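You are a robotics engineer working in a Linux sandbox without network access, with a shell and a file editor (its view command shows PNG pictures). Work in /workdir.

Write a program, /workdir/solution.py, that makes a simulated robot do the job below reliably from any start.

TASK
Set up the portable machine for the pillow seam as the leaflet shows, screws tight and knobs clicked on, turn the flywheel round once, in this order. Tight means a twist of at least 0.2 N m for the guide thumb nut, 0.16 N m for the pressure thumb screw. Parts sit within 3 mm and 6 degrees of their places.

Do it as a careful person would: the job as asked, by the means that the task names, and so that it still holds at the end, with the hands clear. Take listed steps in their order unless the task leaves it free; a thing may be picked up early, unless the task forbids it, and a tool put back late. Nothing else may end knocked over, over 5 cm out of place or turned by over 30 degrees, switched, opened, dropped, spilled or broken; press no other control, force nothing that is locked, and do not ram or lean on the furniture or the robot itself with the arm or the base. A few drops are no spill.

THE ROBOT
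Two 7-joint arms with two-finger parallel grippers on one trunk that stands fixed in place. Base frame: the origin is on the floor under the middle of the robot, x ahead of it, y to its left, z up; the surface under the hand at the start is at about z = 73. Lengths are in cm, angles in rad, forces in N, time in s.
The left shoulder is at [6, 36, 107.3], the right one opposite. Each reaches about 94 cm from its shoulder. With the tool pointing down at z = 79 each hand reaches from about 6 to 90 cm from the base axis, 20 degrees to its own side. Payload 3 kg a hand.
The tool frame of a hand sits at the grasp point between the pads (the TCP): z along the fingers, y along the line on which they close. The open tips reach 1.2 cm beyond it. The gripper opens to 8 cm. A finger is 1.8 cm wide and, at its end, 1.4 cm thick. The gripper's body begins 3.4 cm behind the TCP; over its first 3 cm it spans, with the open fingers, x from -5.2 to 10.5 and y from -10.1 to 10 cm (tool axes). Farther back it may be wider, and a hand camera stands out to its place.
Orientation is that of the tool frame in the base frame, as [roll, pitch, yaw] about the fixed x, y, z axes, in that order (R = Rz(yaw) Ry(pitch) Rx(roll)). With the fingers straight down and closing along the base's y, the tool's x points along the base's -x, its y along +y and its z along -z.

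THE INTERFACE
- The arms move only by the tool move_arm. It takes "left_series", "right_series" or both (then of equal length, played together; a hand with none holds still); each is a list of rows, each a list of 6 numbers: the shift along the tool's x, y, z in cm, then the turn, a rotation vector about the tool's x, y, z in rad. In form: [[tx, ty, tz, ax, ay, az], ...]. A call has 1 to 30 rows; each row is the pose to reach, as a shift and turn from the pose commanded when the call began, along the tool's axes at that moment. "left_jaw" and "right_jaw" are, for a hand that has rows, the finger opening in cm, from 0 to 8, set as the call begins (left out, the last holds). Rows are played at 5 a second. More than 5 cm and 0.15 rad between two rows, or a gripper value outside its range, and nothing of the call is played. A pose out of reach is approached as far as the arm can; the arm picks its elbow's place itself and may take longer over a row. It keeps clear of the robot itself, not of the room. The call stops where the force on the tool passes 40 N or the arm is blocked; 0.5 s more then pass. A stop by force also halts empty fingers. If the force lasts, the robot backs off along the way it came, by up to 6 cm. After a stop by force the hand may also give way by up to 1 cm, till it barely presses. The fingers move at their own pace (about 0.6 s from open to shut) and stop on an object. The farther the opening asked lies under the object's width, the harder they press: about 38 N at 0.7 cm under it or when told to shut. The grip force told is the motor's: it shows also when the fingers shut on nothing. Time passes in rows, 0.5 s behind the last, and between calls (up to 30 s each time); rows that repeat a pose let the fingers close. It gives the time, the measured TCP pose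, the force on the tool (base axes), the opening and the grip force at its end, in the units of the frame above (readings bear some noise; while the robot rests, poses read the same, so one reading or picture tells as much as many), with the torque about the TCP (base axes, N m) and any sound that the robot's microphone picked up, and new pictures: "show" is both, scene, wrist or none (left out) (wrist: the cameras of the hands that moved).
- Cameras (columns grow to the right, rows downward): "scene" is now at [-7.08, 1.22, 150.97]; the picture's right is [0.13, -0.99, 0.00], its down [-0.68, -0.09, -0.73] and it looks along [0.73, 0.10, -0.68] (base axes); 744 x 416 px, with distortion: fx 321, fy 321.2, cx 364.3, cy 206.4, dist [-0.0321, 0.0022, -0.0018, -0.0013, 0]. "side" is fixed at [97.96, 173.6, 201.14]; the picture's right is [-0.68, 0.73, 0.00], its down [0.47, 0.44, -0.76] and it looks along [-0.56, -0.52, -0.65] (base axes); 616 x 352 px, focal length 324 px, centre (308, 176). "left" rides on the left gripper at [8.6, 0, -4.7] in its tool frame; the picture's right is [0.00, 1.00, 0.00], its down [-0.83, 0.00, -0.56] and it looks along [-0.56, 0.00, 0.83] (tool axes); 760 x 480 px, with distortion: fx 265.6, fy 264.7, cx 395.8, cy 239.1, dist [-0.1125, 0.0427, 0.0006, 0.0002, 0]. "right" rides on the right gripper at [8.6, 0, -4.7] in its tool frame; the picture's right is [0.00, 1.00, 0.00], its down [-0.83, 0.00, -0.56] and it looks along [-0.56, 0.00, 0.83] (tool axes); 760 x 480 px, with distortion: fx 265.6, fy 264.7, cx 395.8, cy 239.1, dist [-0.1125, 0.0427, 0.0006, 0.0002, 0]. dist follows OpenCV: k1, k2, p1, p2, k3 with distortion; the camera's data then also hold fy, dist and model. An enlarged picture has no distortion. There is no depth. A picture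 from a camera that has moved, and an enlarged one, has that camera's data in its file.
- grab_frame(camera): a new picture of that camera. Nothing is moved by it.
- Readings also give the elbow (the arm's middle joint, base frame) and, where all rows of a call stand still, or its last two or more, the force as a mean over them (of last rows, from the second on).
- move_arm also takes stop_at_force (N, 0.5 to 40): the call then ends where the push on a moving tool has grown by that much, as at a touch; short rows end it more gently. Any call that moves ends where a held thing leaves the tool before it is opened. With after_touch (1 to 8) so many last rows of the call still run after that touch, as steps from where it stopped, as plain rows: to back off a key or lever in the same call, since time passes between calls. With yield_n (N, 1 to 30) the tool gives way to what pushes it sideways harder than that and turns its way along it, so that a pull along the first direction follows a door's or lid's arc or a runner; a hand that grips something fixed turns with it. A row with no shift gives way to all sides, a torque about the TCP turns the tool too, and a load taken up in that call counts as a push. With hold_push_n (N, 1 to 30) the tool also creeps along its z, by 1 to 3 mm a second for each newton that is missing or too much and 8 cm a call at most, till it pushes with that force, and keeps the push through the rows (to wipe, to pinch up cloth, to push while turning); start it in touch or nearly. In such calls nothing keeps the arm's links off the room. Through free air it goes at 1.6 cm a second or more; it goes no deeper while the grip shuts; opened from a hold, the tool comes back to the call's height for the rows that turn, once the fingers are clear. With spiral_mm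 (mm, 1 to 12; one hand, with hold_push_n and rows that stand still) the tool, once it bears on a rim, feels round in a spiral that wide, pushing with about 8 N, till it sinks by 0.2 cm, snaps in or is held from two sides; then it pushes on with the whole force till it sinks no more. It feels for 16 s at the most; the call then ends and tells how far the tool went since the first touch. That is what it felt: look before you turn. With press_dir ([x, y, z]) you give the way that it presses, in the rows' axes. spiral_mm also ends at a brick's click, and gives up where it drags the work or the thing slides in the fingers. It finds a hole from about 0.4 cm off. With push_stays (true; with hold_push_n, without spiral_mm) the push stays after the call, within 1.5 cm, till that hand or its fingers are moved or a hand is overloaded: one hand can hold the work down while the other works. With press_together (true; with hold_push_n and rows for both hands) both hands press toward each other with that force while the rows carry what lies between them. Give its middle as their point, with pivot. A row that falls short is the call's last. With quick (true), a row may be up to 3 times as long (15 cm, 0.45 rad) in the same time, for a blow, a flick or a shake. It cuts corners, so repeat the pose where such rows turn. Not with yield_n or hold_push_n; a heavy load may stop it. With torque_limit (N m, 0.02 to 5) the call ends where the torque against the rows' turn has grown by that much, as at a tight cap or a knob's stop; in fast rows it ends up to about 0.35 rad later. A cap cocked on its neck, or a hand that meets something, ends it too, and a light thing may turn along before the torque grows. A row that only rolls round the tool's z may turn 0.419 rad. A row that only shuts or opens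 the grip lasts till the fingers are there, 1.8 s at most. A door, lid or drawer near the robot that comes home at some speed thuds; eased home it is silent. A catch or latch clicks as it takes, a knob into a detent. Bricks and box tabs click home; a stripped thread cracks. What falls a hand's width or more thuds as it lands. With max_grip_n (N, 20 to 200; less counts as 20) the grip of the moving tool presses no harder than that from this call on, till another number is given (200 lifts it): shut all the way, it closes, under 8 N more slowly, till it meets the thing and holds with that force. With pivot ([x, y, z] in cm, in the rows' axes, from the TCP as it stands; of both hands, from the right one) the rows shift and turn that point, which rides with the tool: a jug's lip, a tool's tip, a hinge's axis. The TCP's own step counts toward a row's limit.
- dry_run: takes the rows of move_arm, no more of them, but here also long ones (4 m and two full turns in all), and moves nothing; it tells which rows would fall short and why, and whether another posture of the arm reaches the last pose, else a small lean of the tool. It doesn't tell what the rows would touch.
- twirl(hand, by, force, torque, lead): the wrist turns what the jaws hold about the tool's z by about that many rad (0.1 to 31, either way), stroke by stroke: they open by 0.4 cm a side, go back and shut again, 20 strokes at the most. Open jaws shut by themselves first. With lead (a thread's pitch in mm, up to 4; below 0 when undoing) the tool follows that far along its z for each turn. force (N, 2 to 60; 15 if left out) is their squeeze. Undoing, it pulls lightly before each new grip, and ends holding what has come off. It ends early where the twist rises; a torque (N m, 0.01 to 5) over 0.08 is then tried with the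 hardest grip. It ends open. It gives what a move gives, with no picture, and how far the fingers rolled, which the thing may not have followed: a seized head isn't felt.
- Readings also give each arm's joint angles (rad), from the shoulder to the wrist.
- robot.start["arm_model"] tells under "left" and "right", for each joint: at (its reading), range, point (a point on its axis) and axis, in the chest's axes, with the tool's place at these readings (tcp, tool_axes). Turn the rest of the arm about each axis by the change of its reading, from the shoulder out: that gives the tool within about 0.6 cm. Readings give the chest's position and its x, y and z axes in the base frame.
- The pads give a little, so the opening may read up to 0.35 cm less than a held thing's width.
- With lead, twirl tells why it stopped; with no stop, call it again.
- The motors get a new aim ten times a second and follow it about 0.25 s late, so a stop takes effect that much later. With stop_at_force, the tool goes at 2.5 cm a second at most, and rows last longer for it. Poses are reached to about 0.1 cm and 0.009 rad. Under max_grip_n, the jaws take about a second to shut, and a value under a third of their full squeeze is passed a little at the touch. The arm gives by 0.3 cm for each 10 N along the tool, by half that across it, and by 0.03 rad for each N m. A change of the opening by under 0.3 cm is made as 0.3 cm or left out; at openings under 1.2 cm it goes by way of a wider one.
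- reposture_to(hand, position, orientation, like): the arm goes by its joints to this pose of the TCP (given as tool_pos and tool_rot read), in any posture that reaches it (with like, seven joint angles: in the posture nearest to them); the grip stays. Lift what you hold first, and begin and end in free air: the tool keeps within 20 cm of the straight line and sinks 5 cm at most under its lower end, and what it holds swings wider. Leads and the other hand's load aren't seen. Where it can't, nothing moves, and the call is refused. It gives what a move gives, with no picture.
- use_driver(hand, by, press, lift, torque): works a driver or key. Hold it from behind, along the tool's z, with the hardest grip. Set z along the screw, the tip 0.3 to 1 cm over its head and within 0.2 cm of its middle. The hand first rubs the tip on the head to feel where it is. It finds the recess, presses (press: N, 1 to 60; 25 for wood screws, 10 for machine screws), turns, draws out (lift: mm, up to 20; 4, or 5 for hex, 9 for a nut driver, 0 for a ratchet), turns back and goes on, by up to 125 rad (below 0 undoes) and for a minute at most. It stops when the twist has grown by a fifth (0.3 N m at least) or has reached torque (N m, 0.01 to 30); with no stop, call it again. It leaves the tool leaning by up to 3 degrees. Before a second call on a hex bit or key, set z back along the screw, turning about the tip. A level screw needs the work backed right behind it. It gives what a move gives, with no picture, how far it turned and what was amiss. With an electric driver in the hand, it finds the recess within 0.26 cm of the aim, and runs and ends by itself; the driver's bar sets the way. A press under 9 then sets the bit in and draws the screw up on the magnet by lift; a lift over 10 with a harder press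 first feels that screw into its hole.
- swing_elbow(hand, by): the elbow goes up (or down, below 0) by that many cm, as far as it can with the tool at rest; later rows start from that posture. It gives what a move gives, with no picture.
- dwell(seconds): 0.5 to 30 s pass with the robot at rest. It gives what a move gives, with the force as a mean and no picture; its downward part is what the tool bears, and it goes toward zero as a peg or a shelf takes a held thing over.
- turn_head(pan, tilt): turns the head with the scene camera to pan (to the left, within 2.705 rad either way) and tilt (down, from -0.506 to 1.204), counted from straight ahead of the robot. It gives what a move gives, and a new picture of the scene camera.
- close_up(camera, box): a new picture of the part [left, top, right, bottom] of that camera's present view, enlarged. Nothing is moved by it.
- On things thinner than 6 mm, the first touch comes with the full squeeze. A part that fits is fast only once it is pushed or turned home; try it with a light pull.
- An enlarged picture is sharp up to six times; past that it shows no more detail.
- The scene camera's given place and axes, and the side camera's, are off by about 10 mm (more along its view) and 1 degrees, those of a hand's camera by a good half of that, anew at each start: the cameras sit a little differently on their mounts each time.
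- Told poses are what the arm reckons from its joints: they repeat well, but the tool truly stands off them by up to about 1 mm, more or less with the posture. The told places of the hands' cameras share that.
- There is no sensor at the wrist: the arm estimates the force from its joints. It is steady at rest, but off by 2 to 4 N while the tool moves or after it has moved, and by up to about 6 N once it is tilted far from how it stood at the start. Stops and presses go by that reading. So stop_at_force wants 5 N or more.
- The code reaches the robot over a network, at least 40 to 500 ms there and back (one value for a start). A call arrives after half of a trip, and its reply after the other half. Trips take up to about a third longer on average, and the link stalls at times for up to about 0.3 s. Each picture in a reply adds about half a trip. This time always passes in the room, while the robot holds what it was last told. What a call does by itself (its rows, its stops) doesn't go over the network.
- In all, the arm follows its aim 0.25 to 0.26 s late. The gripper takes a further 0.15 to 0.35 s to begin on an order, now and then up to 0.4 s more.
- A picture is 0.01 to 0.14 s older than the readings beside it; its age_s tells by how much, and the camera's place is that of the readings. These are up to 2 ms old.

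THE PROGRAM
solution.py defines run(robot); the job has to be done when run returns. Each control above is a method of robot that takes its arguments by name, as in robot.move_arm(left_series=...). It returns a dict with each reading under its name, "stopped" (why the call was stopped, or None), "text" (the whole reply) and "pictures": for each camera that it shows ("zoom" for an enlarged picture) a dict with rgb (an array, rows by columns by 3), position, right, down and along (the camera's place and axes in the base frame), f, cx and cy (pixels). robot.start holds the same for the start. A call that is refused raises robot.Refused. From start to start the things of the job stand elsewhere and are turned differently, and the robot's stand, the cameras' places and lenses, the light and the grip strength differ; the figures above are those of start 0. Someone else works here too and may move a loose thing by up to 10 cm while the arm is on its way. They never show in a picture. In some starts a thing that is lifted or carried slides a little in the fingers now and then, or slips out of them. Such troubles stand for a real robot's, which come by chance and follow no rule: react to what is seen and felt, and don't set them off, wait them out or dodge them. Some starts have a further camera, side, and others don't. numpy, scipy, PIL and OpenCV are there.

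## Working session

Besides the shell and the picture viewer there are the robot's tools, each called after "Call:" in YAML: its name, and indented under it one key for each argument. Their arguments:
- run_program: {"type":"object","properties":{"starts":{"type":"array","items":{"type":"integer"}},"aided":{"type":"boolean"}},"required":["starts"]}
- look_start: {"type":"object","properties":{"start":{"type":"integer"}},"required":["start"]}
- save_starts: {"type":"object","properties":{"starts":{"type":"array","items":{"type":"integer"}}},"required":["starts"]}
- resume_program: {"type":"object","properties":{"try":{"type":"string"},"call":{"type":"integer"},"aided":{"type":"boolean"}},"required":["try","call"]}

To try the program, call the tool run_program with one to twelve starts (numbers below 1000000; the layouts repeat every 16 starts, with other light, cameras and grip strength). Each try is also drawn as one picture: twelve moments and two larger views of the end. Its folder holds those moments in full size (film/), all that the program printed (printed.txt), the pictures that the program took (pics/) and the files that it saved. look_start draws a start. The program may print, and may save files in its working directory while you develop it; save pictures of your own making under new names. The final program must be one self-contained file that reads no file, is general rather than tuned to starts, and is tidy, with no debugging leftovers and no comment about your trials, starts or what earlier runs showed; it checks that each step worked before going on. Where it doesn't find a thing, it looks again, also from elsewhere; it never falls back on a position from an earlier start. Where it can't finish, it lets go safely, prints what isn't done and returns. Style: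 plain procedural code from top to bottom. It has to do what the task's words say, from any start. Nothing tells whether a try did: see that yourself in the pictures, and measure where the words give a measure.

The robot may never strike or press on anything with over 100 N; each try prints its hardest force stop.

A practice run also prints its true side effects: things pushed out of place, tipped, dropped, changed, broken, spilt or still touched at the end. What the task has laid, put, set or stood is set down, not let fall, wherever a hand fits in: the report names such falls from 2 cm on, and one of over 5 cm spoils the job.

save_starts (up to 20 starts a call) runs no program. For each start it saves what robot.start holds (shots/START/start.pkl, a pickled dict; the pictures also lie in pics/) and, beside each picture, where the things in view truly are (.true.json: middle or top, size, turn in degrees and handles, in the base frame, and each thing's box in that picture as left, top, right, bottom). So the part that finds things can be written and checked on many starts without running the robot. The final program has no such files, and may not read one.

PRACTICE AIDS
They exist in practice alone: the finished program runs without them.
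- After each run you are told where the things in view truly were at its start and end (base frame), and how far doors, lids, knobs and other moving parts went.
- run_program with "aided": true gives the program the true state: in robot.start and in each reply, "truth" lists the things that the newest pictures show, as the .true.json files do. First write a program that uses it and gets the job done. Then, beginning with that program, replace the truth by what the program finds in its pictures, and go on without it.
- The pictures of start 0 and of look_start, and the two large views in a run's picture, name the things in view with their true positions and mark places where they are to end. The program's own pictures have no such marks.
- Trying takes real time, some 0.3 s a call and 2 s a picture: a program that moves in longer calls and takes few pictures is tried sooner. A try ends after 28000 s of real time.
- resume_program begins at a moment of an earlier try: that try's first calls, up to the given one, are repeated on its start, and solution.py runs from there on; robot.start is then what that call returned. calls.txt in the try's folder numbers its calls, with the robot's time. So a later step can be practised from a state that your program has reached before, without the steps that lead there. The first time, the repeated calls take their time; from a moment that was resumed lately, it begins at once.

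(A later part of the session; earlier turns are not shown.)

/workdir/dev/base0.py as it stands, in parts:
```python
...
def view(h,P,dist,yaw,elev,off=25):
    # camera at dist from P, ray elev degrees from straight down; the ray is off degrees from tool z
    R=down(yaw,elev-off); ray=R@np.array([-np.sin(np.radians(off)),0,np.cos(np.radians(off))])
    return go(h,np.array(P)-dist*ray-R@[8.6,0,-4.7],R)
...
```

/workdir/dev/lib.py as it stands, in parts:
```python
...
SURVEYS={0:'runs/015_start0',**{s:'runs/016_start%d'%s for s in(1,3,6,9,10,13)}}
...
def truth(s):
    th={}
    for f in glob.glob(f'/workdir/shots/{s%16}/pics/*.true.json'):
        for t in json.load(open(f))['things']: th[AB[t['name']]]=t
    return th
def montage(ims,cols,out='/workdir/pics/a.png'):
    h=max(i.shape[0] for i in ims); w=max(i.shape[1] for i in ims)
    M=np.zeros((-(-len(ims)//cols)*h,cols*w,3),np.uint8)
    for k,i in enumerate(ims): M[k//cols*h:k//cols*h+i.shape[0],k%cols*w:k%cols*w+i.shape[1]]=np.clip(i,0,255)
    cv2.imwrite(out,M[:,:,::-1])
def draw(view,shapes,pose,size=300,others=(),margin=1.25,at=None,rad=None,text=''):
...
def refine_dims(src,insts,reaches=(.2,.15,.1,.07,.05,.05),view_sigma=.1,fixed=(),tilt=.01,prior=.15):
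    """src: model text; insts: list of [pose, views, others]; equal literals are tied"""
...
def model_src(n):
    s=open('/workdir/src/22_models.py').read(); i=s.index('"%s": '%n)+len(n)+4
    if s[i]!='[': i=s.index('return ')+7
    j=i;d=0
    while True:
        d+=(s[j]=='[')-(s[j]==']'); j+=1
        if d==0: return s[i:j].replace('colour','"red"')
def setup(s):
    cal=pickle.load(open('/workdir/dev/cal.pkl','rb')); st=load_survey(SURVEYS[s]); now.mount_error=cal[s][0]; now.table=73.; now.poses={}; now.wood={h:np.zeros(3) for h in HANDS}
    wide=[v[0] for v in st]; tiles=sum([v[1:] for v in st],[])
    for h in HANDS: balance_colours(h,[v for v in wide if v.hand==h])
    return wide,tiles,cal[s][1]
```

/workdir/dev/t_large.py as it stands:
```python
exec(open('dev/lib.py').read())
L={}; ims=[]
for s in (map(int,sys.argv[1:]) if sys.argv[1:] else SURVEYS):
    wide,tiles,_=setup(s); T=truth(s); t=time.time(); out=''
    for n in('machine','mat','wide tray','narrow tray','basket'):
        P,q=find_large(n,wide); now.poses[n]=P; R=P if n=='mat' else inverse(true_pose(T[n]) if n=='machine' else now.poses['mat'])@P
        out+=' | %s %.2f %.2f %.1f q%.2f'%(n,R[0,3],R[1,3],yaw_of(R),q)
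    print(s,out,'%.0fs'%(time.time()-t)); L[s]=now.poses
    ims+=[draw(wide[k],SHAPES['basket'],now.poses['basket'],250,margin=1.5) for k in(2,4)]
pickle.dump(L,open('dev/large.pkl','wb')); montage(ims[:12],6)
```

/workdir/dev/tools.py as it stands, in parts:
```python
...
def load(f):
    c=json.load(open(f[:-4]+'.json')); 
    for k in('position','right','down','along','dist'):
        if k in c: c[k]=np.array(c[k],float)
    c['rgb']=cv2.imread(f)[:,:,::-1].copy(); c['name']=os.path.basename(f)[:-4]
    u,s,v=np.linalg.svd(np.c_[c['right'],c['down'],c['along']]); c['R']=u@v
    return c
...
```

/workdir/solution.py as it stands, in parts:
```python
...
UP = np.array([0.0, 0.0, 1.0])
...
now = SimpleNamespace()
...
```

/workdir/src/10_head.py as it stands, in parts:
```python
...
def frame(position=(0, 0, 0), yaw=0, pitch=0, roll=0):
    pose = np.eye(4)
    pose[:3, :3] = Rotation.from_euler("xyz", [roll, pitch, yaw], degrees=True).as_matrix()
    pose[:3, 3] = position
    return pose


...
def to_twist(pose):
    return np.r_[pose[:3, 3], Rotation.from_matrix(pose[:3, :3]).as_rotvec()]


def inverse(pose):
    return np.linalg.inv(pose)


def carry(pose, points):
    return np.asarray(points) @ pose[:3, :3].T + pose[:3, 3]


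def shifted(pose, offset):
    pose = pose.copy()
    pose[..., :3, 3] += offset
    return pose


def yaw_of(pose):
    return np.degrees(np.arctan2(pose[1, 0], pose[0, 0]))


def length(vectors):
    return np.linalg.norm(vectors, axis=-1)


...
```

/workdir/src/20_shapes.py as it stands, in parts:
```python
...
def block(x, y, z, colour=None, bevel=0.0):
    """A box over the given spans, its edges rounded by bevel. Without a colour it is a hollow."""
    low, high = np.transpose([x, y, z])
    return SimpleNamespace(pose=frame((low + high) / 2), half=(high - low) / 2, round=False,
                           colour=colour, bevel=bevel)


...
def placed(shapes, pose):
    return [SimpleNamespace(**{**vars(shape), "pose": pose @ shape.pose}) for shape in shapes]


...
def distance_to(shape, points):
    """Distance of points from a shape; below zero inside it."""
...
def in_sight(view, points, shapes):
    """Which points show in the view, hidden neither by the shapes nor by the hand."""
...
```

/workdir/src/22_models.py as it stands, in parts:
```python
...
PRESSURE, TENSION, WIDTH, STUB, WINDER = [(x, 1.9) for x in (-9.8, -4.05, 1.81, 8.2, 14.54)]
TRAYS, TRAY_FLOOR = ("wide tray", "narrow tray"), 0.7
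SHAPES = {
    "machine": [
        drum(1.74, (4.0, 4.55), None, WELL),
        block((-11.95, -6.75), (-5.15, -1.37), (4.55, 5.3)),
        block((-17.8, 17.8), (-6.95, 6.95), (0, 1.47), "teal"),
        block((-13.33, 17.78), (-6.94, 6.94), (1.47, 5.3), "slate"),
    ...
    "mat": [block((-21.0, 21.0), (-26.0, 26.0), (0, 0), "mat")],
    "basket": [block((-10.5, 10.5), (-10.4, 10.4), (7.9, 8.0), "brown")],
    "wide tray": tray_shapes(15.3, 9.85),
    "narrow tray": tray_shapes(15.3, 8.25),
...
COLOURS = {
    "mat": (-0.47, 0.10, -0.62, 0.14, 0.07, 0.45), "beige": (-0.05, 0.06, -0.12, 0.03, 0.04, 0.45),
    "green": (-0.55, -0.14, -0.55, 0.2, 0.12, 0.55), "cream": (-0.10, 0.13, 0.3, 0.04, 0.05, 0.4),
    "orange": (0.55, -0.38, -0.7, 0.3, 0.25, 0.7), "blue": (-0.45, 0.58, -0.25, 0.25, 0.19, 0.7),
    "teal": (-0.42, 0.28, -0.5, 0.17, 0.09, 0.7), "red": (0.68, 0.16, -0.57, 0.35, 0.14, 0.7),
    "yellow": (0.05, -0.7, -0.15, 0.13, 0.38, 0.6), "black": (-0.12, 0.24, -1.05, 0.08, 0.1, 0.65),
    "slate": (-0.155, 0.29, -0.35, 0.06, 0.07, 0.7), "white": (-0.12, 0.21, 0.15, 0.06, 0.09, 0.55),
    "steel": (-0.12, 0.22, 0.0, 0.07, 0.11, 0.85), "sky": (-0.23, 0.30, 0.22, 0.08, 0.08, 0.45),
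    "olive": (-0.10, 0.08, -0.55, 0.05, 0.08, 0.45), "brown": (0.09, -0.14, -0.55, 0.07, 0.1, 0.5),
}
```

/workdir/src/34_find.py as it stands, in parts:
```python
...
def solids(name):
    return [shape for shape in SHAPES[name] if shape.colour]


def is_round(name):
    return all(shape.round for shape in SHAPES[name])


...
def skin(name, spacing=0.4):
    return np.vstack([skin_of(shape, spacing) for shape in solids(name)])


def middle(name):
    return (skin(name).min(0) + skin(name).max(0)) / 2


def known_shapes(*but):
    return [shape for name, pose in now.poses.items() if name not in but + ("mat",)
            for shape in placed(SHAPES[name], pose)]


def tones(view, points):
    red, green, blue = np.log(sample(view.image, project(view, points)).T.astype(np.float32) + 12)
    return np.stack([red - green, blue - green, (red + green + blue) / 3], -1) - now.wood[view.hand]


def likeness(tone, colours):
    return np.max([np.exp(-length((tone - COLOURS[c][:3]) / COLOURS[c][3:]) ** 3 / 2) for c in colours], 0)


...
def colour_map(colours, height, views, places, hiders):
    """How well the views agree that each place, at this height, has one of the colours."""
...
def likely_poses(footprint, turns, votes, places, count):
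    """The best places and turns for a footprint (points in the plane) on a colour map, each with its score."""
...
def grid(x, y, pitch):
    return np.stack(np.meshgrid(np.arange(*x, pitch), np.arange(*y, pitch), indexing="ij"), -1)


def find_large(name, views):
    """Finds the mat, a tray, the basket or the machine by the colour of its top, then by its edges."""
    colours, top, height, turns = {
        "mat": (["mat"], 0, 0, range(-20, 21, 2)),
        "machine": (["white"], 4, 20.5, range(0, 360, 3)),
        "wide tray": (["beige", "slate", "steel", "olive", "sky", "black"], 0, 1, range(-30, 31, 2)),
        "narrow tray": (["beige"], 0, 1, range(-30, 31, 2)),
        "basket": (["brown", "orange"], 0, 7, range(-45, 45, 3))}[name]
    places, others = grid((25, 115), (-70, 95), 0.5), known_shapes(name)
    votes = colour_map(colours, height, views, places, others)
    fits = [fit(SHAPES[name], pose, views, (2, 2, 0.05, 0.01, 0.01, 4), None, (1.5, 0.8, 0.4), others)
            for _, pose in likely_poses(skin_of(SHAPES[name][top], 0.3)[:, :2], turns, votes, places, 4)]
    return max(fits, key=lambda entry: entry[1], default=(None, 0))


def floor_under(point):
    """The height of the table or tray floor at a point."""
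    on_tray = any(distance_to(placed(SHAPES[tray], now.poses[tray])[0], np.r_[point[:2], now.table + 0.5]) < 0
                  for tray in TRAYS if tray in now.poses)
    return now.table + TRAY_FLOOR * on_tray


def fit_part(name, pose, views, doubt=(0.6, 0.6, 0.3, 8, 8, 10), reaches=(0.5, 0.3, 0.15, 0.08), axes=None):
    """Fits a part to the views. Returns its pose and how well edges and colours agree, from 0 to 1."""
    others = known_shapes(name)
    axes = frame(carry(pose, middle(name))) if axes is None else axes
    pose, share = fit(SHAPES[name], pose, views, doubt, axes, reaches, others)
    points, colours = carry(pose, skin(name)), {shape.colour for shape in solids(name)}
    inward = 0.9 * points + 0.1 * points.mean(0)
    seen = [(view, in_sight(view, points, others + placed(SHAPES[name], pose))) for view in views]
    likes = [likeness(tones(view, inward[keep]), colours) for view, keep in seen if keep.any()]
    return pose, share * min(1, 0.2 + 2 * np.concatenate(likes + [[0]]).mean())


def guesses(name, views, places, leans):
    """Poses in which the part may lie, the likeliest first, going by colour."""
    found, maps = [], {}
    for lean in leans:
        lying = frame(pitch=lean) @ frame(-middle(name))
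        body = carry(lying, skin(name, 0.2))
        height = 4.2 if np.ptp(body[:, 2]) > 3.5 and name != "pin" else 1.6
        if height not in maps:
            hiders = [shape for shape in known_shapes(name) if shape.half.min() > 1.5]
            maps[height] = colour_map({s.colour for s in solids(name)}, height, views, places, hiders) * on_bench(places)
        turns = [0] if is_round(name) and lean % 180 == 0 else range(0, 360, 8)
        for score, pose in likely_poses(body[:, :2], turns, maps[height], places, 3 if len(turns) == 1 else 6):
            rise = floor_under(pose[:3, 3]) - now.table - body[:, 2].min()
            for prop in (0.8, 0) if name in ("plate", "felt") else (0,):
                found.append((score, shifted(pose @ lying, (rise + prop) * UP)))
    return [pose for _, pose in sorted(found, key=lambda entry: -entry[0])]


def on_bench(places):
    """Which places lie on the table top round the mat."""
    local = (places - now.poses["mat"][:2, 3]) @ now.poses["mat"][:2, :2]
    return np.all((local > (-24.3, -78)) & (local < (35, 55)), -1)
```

View /workdir/pics/a.png

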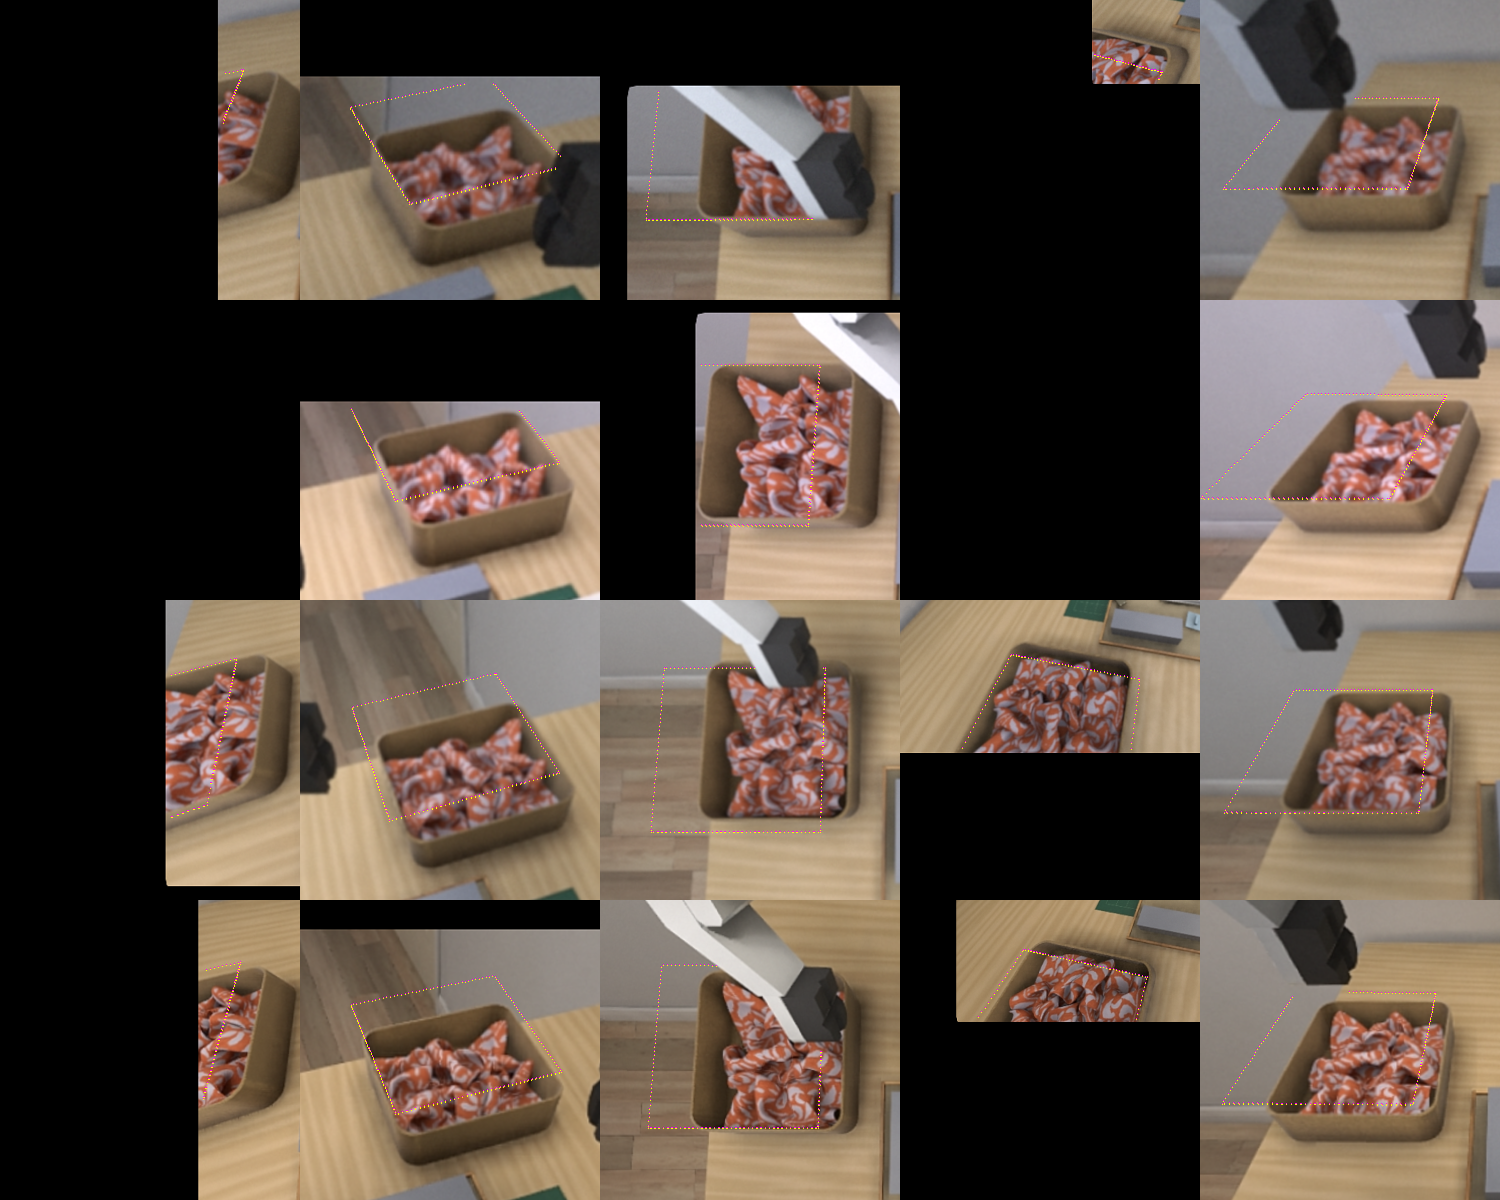

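```bash
cd /workdir; cat > dev/t9.py <<'E'
exec(open('dev/lib.py').read())
ims=[]
for s in (9,0,13,10):
    wide,tiles,cloud=setup(s)
    M=frame((truth(s)['felt']['centre'][0]+.6,truth(s)['felt']['centre'][1]+40.9,73))
    inst=[[M@frame((12.5,44.3,0)),wide[:5],[]]]
    src,off,q=refine_dims('[block((-10.2, 10.2), (-10.1, 10.1), (6.5-1e-3, 6.5), "brown")]',inst,reaches=(1.5,1,.8,.5,.4,.3),view_sigma=.05,prior=2)
    R=inverse(M)@inst[0][0]
    print(src,q,R[:3,3],yaw_of(R))
    c=carry(inverse(inst[0][0]),cloud); c=c[(abs(c[:,:2]).max(1)<10)]; print(len(c),np.percentile(c[:,2],[10,50,90,99]) if len(c) else 0)
    for k in (0,1,2,3,4):
        ims.append(draw(wide[k],eval(src),inst[0][0],240,at=carry(M,(12.5,44,6)),rad=20))
montage(ims,5)
E
python3 dev/t9.py
```

```text
[block((-10.80, 10.80), (-9.89, 9.89), (6.39-1e-3, 6.39), "brown")] 0.80642134 [14.559 45.035 -0.902] 0.35906292716215776
1 [4.924 4.924 4.924 4.924]
[block((-10.57, 10.57), (-9.76, 9.76), (6.14-1e-3, 6.14), "brown")] 0.7981038 [14.091 44.45  -0.288] 0.24349551386175133
23 [2.486 3.835 4.534 4.697]
[block((-9.84, 9.84), (-9.72, 9.72), (6.43-1e-3, 6.43), "brown")] 0.6949456 [13.344 44.767 -0.802] -0.2314820070759977
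413 [2.147 4.666 6.027 6.39 ]
[block((-10.78, 10.78), (-9.86, 9.86), (6.38-1e-3, 6.38), "brown")] 0.7636989 [12.779 45.332 -0.464] 0.08835651391287438
135 [3.162 5.125 5.778 6.107]
```

```bash
cd /workdir; python3 - <<'E'
import re
s=open('src/22_models.py').read()
s=s.replace('"basket": [block((-10.5, 10.5), (-10.4, 10.4), (7.9, 8.0), "brown")]','"basket": [block((-10.7, 10.7), (-9.8, 9.8), (0, 5.9), "brown")]')
s=s.replace('''"brown": (0.09, -0.14, -0.55, 0.07, 0.1, 0.5),
''','''"brown": (0.09, -0.14, -0.55, 0.07, 0.1, 0.5),
    "fabric": (0.25, 0.15, -0.3, 0.3, 0.2, 0.7),
''')
open('src/22_models.py','w').write(s)
s=open('src/34_find.py').read()
s=s.replace('(["white"], 4, 20.5, range(0, 360, 3))','(["slate"], 3, 4, range(0, 360, 3))').replace('(["brown", "orange"], 0, 7,','(["brown", "fabric"], 0, 5.5,')
open('src/34_find.py','w').write(s)
E
python3 dev/t_large.py 2>&1 | tail
```

```text
0  | machine 0.03 0.07 -0.3 q0.74 | mat 67.53 27.57 0.1 q0.89 | wide tray -4.61 20.88 0.1 q0.76 | narrow tray -4.59 -44.88 -0.0 q0.79 | basket 13.93 44.48 -1.1 q0.73 36s
1  | machine 0.10 -0.05 0.3 q0.71 | mat 72.38 7.49 0.1 q0.83 | wide tray -4.66 21.05 -0.1 q0.77 | narrow tray -4.62 -44.76 -0.1 q0.80 | basket 14.07 44.69 -1.0 q0.65 37s
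3  | machine -0.13 0.04 -0.2 q0.62 | mat 62.52 27.43 -0.0 q0.85 | wide tray -4.55 20.88 -0.1 q0.81 | narrow tray -4.54 -45.26 -0.0 q0.77 | basket 14.10 44.52 -1.3 q0.75 39s
6  | machine -0.13 -0.09 -0.4 q0.70 | mat 72.45 12.36 -0.1 q0.85 | wide tray -4.72 21.03 0.2 q0.79 | narrow tray -4.64 -45.17 0.6 q0.77 | basket 14.01 44.76 -1.2 q0.67 37s
9  | machine 0.14 0.02 -0.1 q0.66 | mat 77.43 17.56 0.1 q0.85 | wide tray -5.47 20.95 1.3 q0.64 | narrow tray -4.68 -44.76 0.0 q0.75 | basket 14.09 44.82 -2.2 q0.69 33s
10  | machine -0.04 -0.13 0.1 q0.72 | mat 62.55 12.48 0.0 q0.76 | wide tray -4.52 21.09 0.3 q0.73 | narrow tray -3.27 -45.41 -0.5 q0.82 | basket 14.00 44.95 -2.1 q0.62 33s
13  | machine -0.14 0.06 -0.4 q0.74 | mat 57.41 7.40 0.0 q0.82 | wide tray -4.21 20.96 -0.1 q0.75 | narrow tray -4.51 -44.74 -0.2 q0.82 | basket 14.16 44.70 -0.8 q0.68 36s
```

```bash
cd /workdir; cat >> src/34_find.py <<'E'

def showing(views, point):
    return [view for view in views if in_sight(view, point[None], [])[0]]


def find_part(name, views, places, leans):
    """Searches the places for a part. Returns its pose and how sure that is."""
    best = None, 0
    for pose in guesses(name, views, places, leans)[:8]:
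        near = showing(views, carry(pose, middle(name)))
        found = fit_part(name, pose, near)
        if found[1] > best[1] and not is_taken(name, found[0]):
            best = found
    return best


def is_taken(name, pose):
    """Whether another thing is known to be at this place."""
    points = carry(pose, 0.8 * skin(name) + 0.2 * middle(name))
    return any(np.mean(distance_to(shape, points) < 0) > 0.3 for shape in known_shapes(name, *TRAYS) if shape.colour)

E
cat > dev/t_parts.py <<'E'
exec(open('dev/lib.py').read())
L=pickle.load(open('dev/large.pkl','rb')); ims=[]; OUT={}
ORDER=['extension','spool','cap','width knob','tension knob','felt','spare bobbin','case','cover','plate','guide','bobbin','pin','nut','screw']
for s in (map(int,sys.argv[1:]) if sys.argv[1:] else SURVEYS):
    wide,tiles,_=setup(s); T=truth(s); now.poses=dict(L[s]); print('start',s)
    places=grid((25,115),(-70,95),.3)
    for n in ORDER:
        t=time.time(); P,q=find_part(n,tiles,places,(90,0) if n=='pin' else (0,))
        if P is None: print(n,'none'); continue
        now.poses[n]=P; pts=carry(P,skin(n)); c=(pts.min(0)+pts.max(0))/2
        print('  %-13s q%.2f'%(n,q),np.round(carry(P,middle(n))-T[n]['centre'],2),'tilt %.0f (%s) yaw %.0f (%.0f) %.0fs'%(np.degrees(np.arccos(P[2,2])),T[n].get('tilt'),yaw_of(P),T[n]['yaw'],time.time()-t))
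    OUT[s]=now.poses; pickle.dump(now.poses,open('dev/poses%d.pkl'%s,'wb'))
E
python3 dev/t_parts.py 0 & python3 dev/t_parts.py 13 > /tmp/o2; wait; cat /tmp/o2
```

```text
start 0
  extension     q0.89 [ 0.01  0.1  -0.05] tilt 0 (0) yaw 90 (-90) 9s
  spool         q0.87 [ 0.01 -0.13 -0.01] tilt 1 (0) yaw 0 (144) 6s
  cap           q0.73 [ 0.02 -0.07  0.17] tilt 1 (0) yaw 0 (59) 7s
  width knob    q0.83 [ 0.18  0.09 -0.16] tilt 7 (0) yaw -0 (-126) 8s
  tension knob  q0.87 [ 0.03  0.05 -0.02] tilt 5 (0) yaw -0 (170) 7s
  felt          q0.76 [ 0.02 -0.03  0.03] tilt 2 (0) yaw -0 (-90) 8s
  spare bobbin  q0.84 [ 0.02 -0.05  0.03] tilt 0 (0) yaw -0 (-5) 7s
  case          q0.84 [ 0.06  0.09 -0.1 ] tilt 1 (0) yaw 0 (-90) 8s
  cover         q0.69 [ 0.03  0.09 -0.09] tilt 2 (0) yaw 90 (-90) 8s
  plate         q0.88 [0.04 0.1  0.02] tilt 1 (0) yaw -90 (-90) 10s
  guide         q0.85 [ 0.01  0.01 -0.02] tilt 2 (0) yaw -90 (-90) 5s
  bobbin        q0.95 [ 0.04  0.1  -0.05] tilt 2 (0) yaw 0 (9) 8s
  pin           q0.80 [ 0.03 -0.09  0.04] tilt 97 (99) yaw -29 (-148) 7s
  nut           q0.71 [ 37.14 -64.03  -0.27] tilt 4 (27) yaw -0 (92) 6s
  screw         q0.63 [-37.2   64.17  -0.19] tilt 6 (0) yaw -0 (113) 7s
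start 13
  extension     q0.85 [ 0.01  0.07 -0.01] tilt 0 (0) yaw 90 (-90) 12s
  spool         q0.94 [-0.07 -0.1   0.12] tilt 2 (0) yaw 0 (86) 6s
  cap           q0.76 [-0.11 -0.16 -0.12] tilt 8 (0) yaw -0 (-13) 7s
  width knob    q0.87 [-0.05 -0.1  -0.  ] tilt 0 (0) yaw 0 (-10) 7s
  tension knob  q0.90 [-0.06 -0.09  0.01] tilt 2 (0) yaw 0 (-90) 7s
  felt          q0.86 [-0.06 -0.09 -0.1 ] tilt 2 (0) yaw -0 (-90) 9s
  spare bobbin  q0.95 [-0.07 -0.08 -0.09] tilt 0 (0) yaw -0 (-92) 6s
  case          q0.84 [ 0.01  0.04 -0.07] tilt 1 (0) yaw -0 (-105) 8s
  cover         q0.85 [ 0.02  0.07 -0.06] tilt 0 (0) yaw -100 (-100) 10s
  plate         q0.87 [ 0.01  0.03 -0.01] tilt 1 (0) yaw -90 (-90) 14s
  guide         q0.75 [ 0.1  -0.05 -0.1 ] tilt 1 (0) yaw -46 (-46) 12s
  bobbin        q0.88 [-0.03  0.05 -0.03] tilt 4 (0) yaw 0 (-7) 6s
  pin           q0.89 [-0.09 -0.07  0.02] tilt 95 (99) yaw 171 (104) 10s
  nut           q0.77 [-0.05  0.04 -0.05] tilt 2 (0) yaw 0 (128) 3s
  screw         q0.79 [ 0.   -0.14  0.  ] tilt 5 (0) yaw -0 (-146) 3s
```

```bash
cd /workdir; (python3 dev/t_parts.py 1 3 6 > /tmp/o1 &  python3 dev/t_parts.py 9 10 > /tmp/o2; wait); cat /tmp/o1 /tmp/o2 | python3 -c "
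import sys,re
for l in sys.stdin:
    m=re.search(r'q([\d.]+) \[(.*)\] tilt (\d+) \((\d+)\)',l)
    if not m or float(m[1])<.72 or max(abs(float(x)) for x in m[2].split())>.2 or abs(int(m[3])-int(m[4]))>6 or 'nut' in l or 'screw' in l: print(l,end='')
"
cat > dev/t9.py <<'E'
exec(open('dev/lib.py').read())
ims=[]
for s in (0,13,9,3):
    wide,tiles,cloud=setup(s); T=truth(s)
    for n in('nut','screw'):
        c=np.array(T[n]['centre']); vs=sorted(showing(tiles,c),key=lambda v:length(v.told[:3,3]-c))[:4]
        for v in vs: ims.append(draw(v,SHAPES['mat'],frame(),170,at=c,rad=2.4))
montage(ims,8)
E
python3 dev/t9.py
```

```text
start 1
  extension     q0.85 [-0.21  0.14 -0.02] tilt 0 (0) yaw -90 (-90) 9s
  cap           q0.69 [0.04 0.02 0.09] tilt 9 (0) yaw 0 (-82) 9s
  width knob    q0.92 [ 0.11 -0.03 -0.05] tilt 8 (0) yaw 0 (-168) 8s
  guide         q0.84 [-0.3   0.12 -0.1 ] tilt 0 (0) yaw -162 (-162) 9s
  nut           q0.82 [-0.16  0.16 -0.01] tilt 2 (0) yaw 1 (37) 9s
  screw         q0.74 [-0.01 -0.    0.07] tilt 1 (0) yaw -0 (-93) 5s
start 3
  cap           q0.63 [0.   0.01 0.05] tilt 1 (0) yaw 0 (-102) 7s
  cover         q0.70 [ 0.05  0.07 -0.05] tilt 1 (0) yaw -90 (-90) 6s
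  plate         q0.44 [ 28.56 -43.7   -1.02] tilt 4 (0) yaw 11 (-90) 10s
  bobbin        q0.69 [ 17.46 -71.69   0.43] tilt 28 (0) yaw 1 (50) 5s
  pin           q0.71 [ 0.03 -0.14 -0.08] tilt 0 (0) yaw 0 (-90) 7s
  nut           q0.56 [ 24.36 -68.35  -0.71] tilt 0 (0) yaw -0 (-90) 4s
  screw         q0.38 [ 13.43 -21.06   0.05] tilt 25 (0) yaw -2 (-150) 2s
start 6
  cap           q0.72 [-0.01 -0.18 -0.03] tilt 8 (0) yaw 0 (-21) 2s
  width knob    q0.80 [ 0.02 -0.11 -0.13] tilt 11 (0) yaw -1 (-16) 2s
  nut           q0.87 [0.06 0.09 0.02] tilt 4 (0) yaw -0 (22) 3s
  screw         q0.69 [-0.09 -0.13  0.13] tilt 1 (0) yaw 0 (-18) 3s
start 9
  cap           q0.78 [-0.01 -0.04  0.08] tilt 9 (0) yaw 0 (-92) 9s
  width knob    q0.91 [ 0.1   0.05 -0.04] tilt 7 (0) yaw -0 (-50) 7s
  tension knob  q0.77 [-0.04  0.05  0.08] tilt 8 (0) yaw 0 (-95) 8s
  nut           q0.79 [-0.07  0.07  0.02] tilt 1 (0) yaw 0 (-89) 7s
  screw         q0.75 [0.11 0.06 0.05] tilt 1 (0) yaw 0 (-165) 5s
start 10
  felt          q0.79 [-0.05 -0.   -0.21] tilt 1 (0) yaw 0 (-91) 7s
  cover         q0.66 [0.09 0.12 0.01] tilt 0 (0) yaw -90 (-90) 12s
  guide         q0.77 [ 0.24 -0.01  0.06] tilt 1 (0) yaw -68 (-67) 8s
  nut           q0.80 [0.08 0.13 0.09] tilt 2 (0) yaw 0 (-90) 7s
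  screw         q0.81 [-0.04 -0.01 -0.15] tilt 1 (0) yaw -0 (163) 6s
```

View /workdir/pics/a.png

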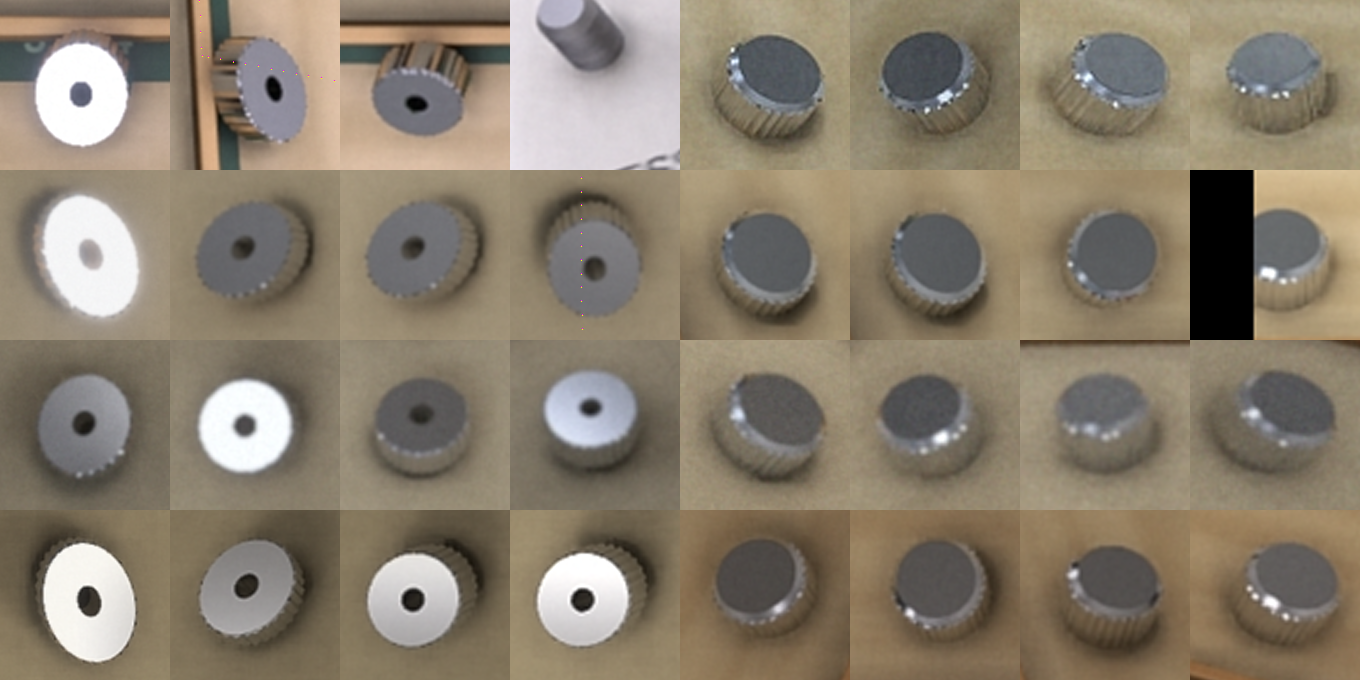

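```bash
cd /workdir; cat > dev/t9.py <<'E'
exec(open('dev/lib.py').read())
wide,tiles,_=setup(3)
montage([cv2.resize(v.image,None,fx=.6,fy=.6) for v in wide[:6]],3,'pics/b.png')
E
python3 dev/t9.py
```

```text
(no output)
```

View /workdir/pics/b.png

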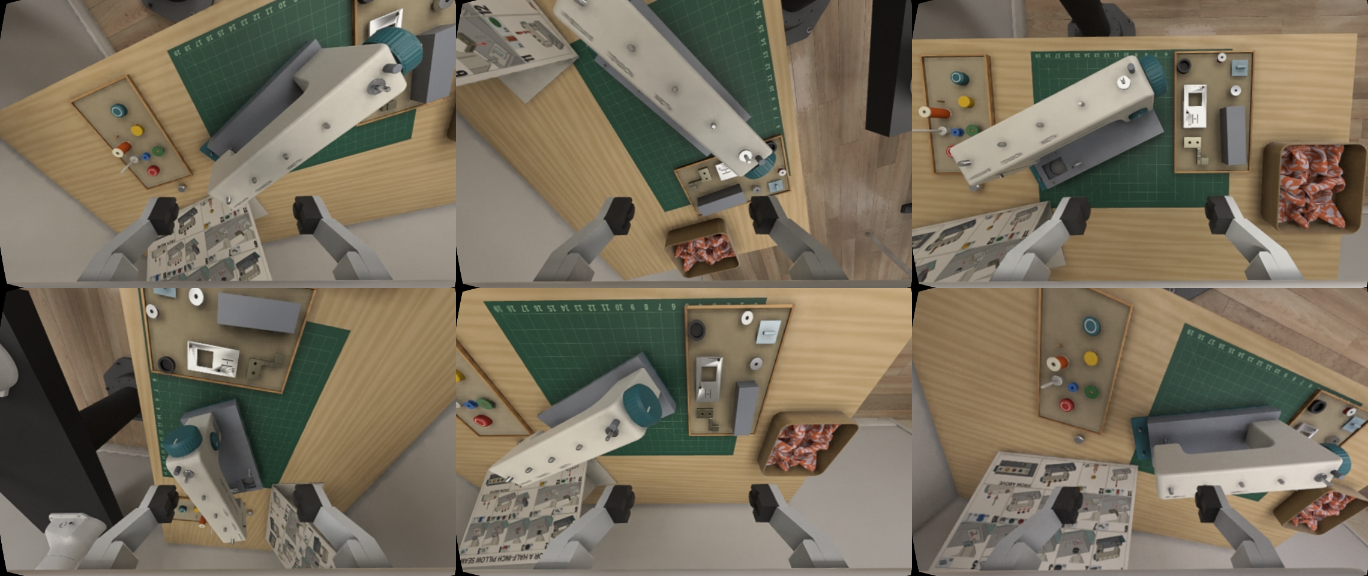

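```bash
cd /workdir; cat dev/t_leaf.py; cat > dev/t9.py <<'E'
exec(open('dev/lib.py').read())
for s in range(16):
    T=truth(s); print(s,[(n,t['tilt'],t['centre'][2]) for n,t in T.items() if t['tilt']>0], [(n,round(t['centre'][2]-t['size'][2]/2-73,1)) for n,t in T.items() if t['tilt']==0 and abs(t['centre'][2]-t['size'][2]/2-73.7)>.15 and n!='machine'])
print(T['nut'],T['machine'])
E
python3 dev/t9.py
```

```text
exec(open('dev/lib.py').read())
cal=pickle.load(open('dev/cal.pkl','rb'))
for s in SURVEYS:
    f=np.array(truth(s)['felt']['centre']); f[:2]=np.round((f[:2]-(66.8,-13.5))/5)*5+(66.8,-13.5)
    c=cal[s][1]-np.r_[f[:2]+(.6,40.9),73]; c=c[(c[:,0]>17)&(c[:,1]<-20)&(c[:,2]>1.5)]
    r=least_squares(lambda p:p[0]+p[1]*(c[:,1]+45)+p[2]*c[:,2]-c[:,0],[22,0,.4],loss='cauchy',f_scale=.2); k=abs(r.fun)<.5
    print(s,len(c),r.x,np.degrees(np.arctan(r.x[1:])),c[k].min(0),c[k].max(0))
0 [('nut', 27, 74.0), ('pin', 99, 74.5)] [('plate', 1.5), ('felt', 1.5), ('screw', -0.0), ('tension knob', 0.0)]
1 [('pin', 94, 74.7)] [('plate', 1.5), ('guide', 0.0), ('felt', 1.5), ('spare bobbin', 0.0), ('screw', -0.0), ('tension knob', 0.0), ('width knob', 0.0)]
2 [('pin', 99, 74.5)] [('plate', 1.5), ('felt', 1.5), ('width knob', 0.0), ('cap', -0.1)]
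3 [] [('plate', 1.5), ('felt', 1.5), ('screw', -0.0)]
4 [('pin', 99, 74.5)] [('plate', 1.5), ('felt', 1.5), ('screw', -0.0), ('width knob', 0.0)]
5 [('cover', 1, 74.5), ('pin', 99, 74.5)] [('plate', 1.5), ('felt', 1.5), ('screw', -0.0), ('tension knob', 0.0), ('width knob', 0.0), ('cap', -0.1)]
6 [('pin', 82, 74.6)] [('plate', 1.5), ('felt', 1.5), ('spare bobbin', 0.0), ('width knob', 0.0)]
7 [('pin', 99, 74.5)] [('plate', 1.5), ('felt', 1.5), ('spare bobbin', 0.0), ('screw', -0.0), ('tension knob', 0.0)]
8 [('pin', 99, 74.5)] [('plate', 1.5), ('felt', 1.5), ('spare bobbin', 0.0), ('tension knob', 0.0), ('width knob', 0.0)]
9 [('pin', 99, 74.5)] [('plate', 1.5), ('felt', 1.5), ('tension knob', 0.0), ('width knob', 0.0), ('cap', -0.1)]
10 [('pin', 99, 74.5)] [('plate', 1.5), ('guide', 0.0), ('felt', 1.5), ('screw', -0.0), ('tension knob', 0.0), ('width knob', 0.0), ('cap', -0.1)]
11 [('pin', 99, 74.5)] [('bobbin', 0.0), ('plate', 1.5), ('felt', 1.5), ('tension knob', 0.0), ('width knob', 0.0)]
12 [('pin', 99, 74.5)] [('plate', 1.5), ('felt', 1.5), ('width knob', 0.0), ('cap', -0.1)]
13 [('pin', 99, 74.5)] [('bobbin', 0.0), ('plate', 1.5), ('felt', 1.5), ('spare bobbin', 0.0), ('screw', -0.0)]
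14 [('pin', 99, 74.5)] [('plate', 1.5), ('guide', 0.0), ('felt', 1.5), ('tension knob', 0.0), ('width knob', 0.0), ('cap', -0.1)]
15 [('pin', 99, 74.5)] [('bobbin', 0.0), ('plate', 1.5), ('felt', 1.5), ('tension knob', 0.0), ('width knob', 0.0)]
{'name': 'guide thumb nut', 'centre': [57.5, 48.5, 74.4], 'size': [2.6, 2.6, 1.4], 'yaw': -90.0, 'tilt': 0, 'foot_top_z': [73.7, 75.1], 'box': [528, 83, 552, 106]} {'name': 'portable machine', 'centre': [63.2, 7.5, 84.2], 'size': [35.8, 14.0, 22.4], 'yaw': 0.0, 'tilt': 0, 'foot_top_z': [73.0, 95.4], 'box': [-78, -94, 319, 335]}
```

```bash
cd /workdir; python3 - <<'E'
s=open('src/22_models.py').read()
s=s.replace('''    "wide tray": tray''','''    "leaflet": placed([block((0, 0.2), (-23.5, 23.5), (0, 38.0), "white")], frame(pitch=30)),
    "wide tray": tray''')
s=s.replace('"white": (-0.12, 0.21, 0.15, 0.06, 0.09, 0.55)','"white": (-0.12, 0.21, 0.25, 0.06, 0.09, 0.65)')
open('src/22_models.py','w').write(s)
s=open('src/34_find.py').read()
s=s.replace('''    return np.stack([red - green, blue - green, (red + green + blue) / 3], -1) - now.wood[view.hand]
''','''    tone = np.stack([red - green, blue - green, (red + green + blue) / 3], -1) - now.wood[view.hand]
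    glare = np.minimum(green, blue + 0.1) > np.log(255)
    return np.where(glare[:, None], COLOURS["white"][:3], tone)
''')
s=s.replace('''def floor_under''','''def find_leaflet(spots):
    """The leaning plane that holds the most spots which belong to nothing known."""
    spots = spots[(spots[:, 2] > now.table + 3) & (np.min([distance_to(s, spots) for s in known_shapes()], 0) > 2)]
    planes = []
    for yaw in range(-60, 61):
        stand = frame(now.table * UP, yaw)
        local = carry(inverse(stand), spots)
        foot = local[:, 0] - local[:, 2] * np.tan(np.radians(LEAFLET_LEAN))
        counts, borders = np.histogram(foot, np.arange(0, 150, 0.7))
        on = abs(foot - borders[counts.argmax()] - 0.35) < 0.7
        planes.append((on.sum(), stand @ frame((foot[on].mean(), np.percentile(local[on, 1], [1, 99]).mean(), 0))))
    return max(planes, key=lambda entry: entry[0])[1]


def floor_under''')
open('src/34_find.py','w').write(s)
s=open('src/22_models.py').read()
s=s.replace('frame(pitch=30))','frame(pitch=LEAFLET_LEAN))').replace('TRAYS, TRAY_FLOOR = ("wide tray", "narrow tray"), 0.7','TRAYS, TRAY_FLOOR, LEAFLET_LEAN = ("wide tray", "narrow tray"), 0.7, 30')
open('src/22_models.py','w').write(s)
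E
cat > dev/t9.py <<'E'
exec(open('dev/lib.py').read())
L=pickle.load(open('dev/large.pkl','rb')); ims=[]
for s in SURVEYS:
    wide,tiles,cloud=setup(s); now.poses=L[s]; now.poses.pop('leaflet',0)
    P=find_leaflet(cloud); R=inverse(L[s]['mat'])@P; print(s,R[:3,3],yaw_of(R))
    inst=[[P,wide,known_shapes()]]
    src,off,q=refine_dims('placed([block((0, 2e-1), (-23.5, 23.5), (0, 38.0), "white")], frame(pitch=30))',inst,reaches=(2.5,1.5,1,.8,.5,.4,.3),view_sigma=.05,prior=3,tilt=.1)
    print(src,q,to_twist(inverse(P)@inst[0][0]))
    L[s]['leaflet']=P
    ims+=[draw(wide[k],SHAPES['leaflet'],P,250,margin=1.2) for k in(5,9)]
montage(ims[:12],6); pickle.dump(L,open('dev/large.pkl','wb'))
E
python3 dev/t9.py
```

```text
0 [ 21.993 -43.739   0.115] 2.900433366240899
placed([block((0, 2e-1), (-22.62, 22.62), (0, 38.00), "white")], frame(pitch=30)) 0.7232678 [ 0.314 -0.338  0.577 -0.007  0.011  0.009]
1 [ 19.235 -40.585   0.107] 1.8615050914553752
placed([block((0, 2e-1), (-24.92, 24.92), (0, 38.00), "white")], frame(pitch=30)) 0.43557513 [-0.064 -0.623  0.976  0.029  0.008  0.019]
3 [ 22.365 -43.439   0.039] 11.04382203399032
placed([block((0, 2e-1), (-21.06, 21.06), (0, 38.00), "white")], frame(pitch=30)) 0.9514414 [ 0.377 -0.557  0.602 -0.003  0.009  0.006]
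6 [ 18.757 -40.216   0.03 ] -2.8999831461369374
placed([block((0, 2e-1), (-24.00, 24.00), (0, 38.00), "white")], frame(pitch=30)) 0.56737727 [ 0.293 -0.291  0.546  0.002  0.004  0.007]
9 [ 22.149 -39.778   0.092] -6.080077765165394
placed([block((0, 2e-1), (-23.28, 23.28), (0, 38.00), "white")], frame(pitch=30)) 0.72040015 [ 0.467 -0.889  0.346 -0.005 -0.007  0.011]
10 [ 18.881 -39.668   0.007] -0.010740403949410785
placed([block((0, 2e-1), (-24.47, 24.47), (0, 38.00), "white")], frame(pitch=30)) 0.4652312 [-0.142  0.358  0.742  0.012  0.001  0.025]
13 [ 22.193 -38.685   0.106] -10.015513524509204
placed([block((0, 2e-1), (-23.88, 23.88), (0, 38.00), "white")], frame(pitch=30)) 0.4406341 [ 0.264 -0.574  0.486  0.006 -0.021  0.01 ]
```

View /workdir/pics/a.png

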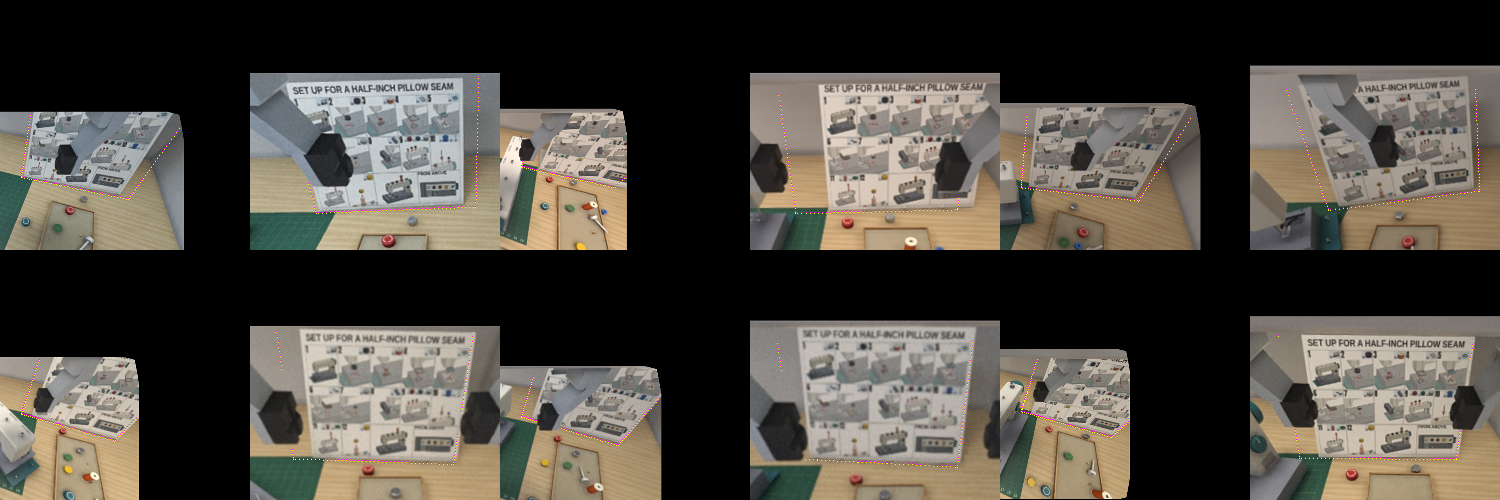

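```bash
cd /workdir; python3 - <<'E'
s=open('src/22_models.py').read()
s=s.replace('(-23.5, 23.5)','(-24, 24)')
open('src/22_models.py','w').write(s)
s=open('src/34_find.py').read()
s=s.replace('[1, 99]','[7, 93]')
i=s.index('def fit_part')
s=s[:i]+'''def fit_part(name, pose, views, doubt=(0.6, 0.6, 0.3, 8, 8, 10), reaches=(0.5, 0.3, 0.15, 0.08), axes=None):
    """Fits a part to the views. Returns its pose and how well edges and colours agree, from 0 to 1."""
    others = known_shapes(name)
    axes = frame(carry(pose, middle(name))) if axes is None else axes
    pose, share = fit(SHAPES[name], pose, views, doubt, axes, reaches, others)
    points, colours = carry(pose, skin(name)), {shape.colour for shape in solids(name)}
    inward = 0.9 * points + 0.1 * points.mean(0)
    seen = [(view, in_sight(view, points, others + placed(SHAPES[name], pose))) for view in views]
    likes = [likeness(tones(view, inward[keep]), colours) for view, keep in seen if keep.any()]
    return pose, share * min(1, 0.2 + 2 * np.concatenate(likes + [[0]]).mean())


def guesses(name, views, places, leans):
    """Poses in which the part may lie, the likeliest first, going by colour."""
    found, maps = [], {}
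    for lean in leans:
        lying = frame(pitch=lean) @ frame(-middle(name))
        body = carry(lying, skin(name, 0.2))
        height = 4.2 if np.ptp(body[:, 2]) > 3.5 and name != "pin" else 1.6
        if height not in maps:
            hiders = [shape for shape in known_shapes(name) if np.median(shape.half) > 2 and shape.half[2] > 1]
            maps[height] = colour_map({s.colour for s in solids(name)}, height, views, places, hiders) * on_bench(places)
        turns = [0] if is_round(name) and lean % 180 == 0 else range(0, 360, 8)
        for score, pose in likely_poses(body[:, :2], turns, maps[height], places, 5):
            rise = floor_under(pose[:3, 3]) - now.table - body[:, 2].min()
            for prop in (0.8, 0) if name in ("plate", "felt") else (0,):
                found.append((score, shifted(pose @ lying, (rise + prop) * UP)))
    return [pose for _, pose in sorted(found, key=lambda entry: -entry[0]) if not is_taken(name, pose)]


def on_bench(places):
    """Which places lie on the table top round the mat."""
    local = (places - now.poses["mat"][:2, 3]) @ now.poses["mat"][:2, :2]
    return np.all((local > (-24.3, -78)) & (local < (35, 55)), -1)


def is_taken(name, pose):
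    """Whether another thing is known to be at this place."""
    points = carry(pose, 0.8 * skin(name) + 0.2 * middle(name))
    return any(np.mean(distance_to(shape, points) < 0) > 0.3 for shape in known_shapes(name, *TRAYS) if shape.colour)


def is_pierced(name, pose, views):
    """Whether the middle of a round part's top differs from the ring round it. That tells the nut from the screw."""
    ring = np.array([(np.cos(a), np.sin(a), 0) for a in np.arange(0, 6.2, 0.5)])
    inner, outer = (carry(pose, radius * ring + 2 * middle(name)) for radius in (0.12, 0.65))
    contrasts = [length(np.median(tones(view, inner), 0) - np.median(tones(view, outer), 0))
                 for view in views if in_sight(view, outer, known_shapes(name)).all()]
    return np.mean(contrasts or [0]) > 0.15


def find_part(name, rough_views, views, places, leans):
    """Searches the places for a part. Returns its pose and how sure that is."""
    best = None, 0
    for guess in guesses(name, rough_views, places, leans):
        near = [view for view in views if in_sight(view, carry(guess, [middle(name)]), [])[0]]
        fits = [fit_part(name, guess, near)]
        if 0.3 < fits[0][1] < 0.7:
            top = frame(carry(fits[0][0], 2 * middle(name)))
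            fits += [fit_part(name, top @ frame(pitch=pitch, roll=roll) @ inverse(top) @ fits[0][0], near)
                     for pitch, roll in ((0, 0), (22, 0), (-22, 0), (0, 22), (0, -22))]
        pose, sure = max(fits, key=lambda entry: entry[1])
        if name in ("nut", "screw") and pose[2, 2] > 0.5 and is_pierced(name, pose, near) != (name == "nut"):
            sure /= 3
        if sure > best[1] and not is_taken(name, pose):
            best = pose, sure
    return best

'''
open('src/34_find.py','w').write(s)
E
sed -i 's/find_part(n,tiles,/find_part(n,wide,tiles,/' dev/t_parts.py
cat > dev/filt.py <<'E'
import sys,re
for l in sys.stdin:
    m=re.search(r'q([\d.]+) \[(.*)\] tilt (\d+) \((\d+)\)',l)
    if not m or float(m[1])<.7 or max(abs(float(x)) for x in m[2].split())>.3 or abs(int(m[3])-int(m[4]))>10 or 'nut' in l or 'screw' in l: print(l,end='')
E
(python3 dev/t_parts.py 0 1 3 6 > /tmp/o1 &  python3 dev/t_parts.py 9 10 13 > /tmp/o2; wait); cat /tmp/o1 /tmp/o2 | python3 dev/filt.py
```

```text
Still running in the background as job /tmp/bash_jobs.1000/b8dffe3b787d (pid 3399).
```

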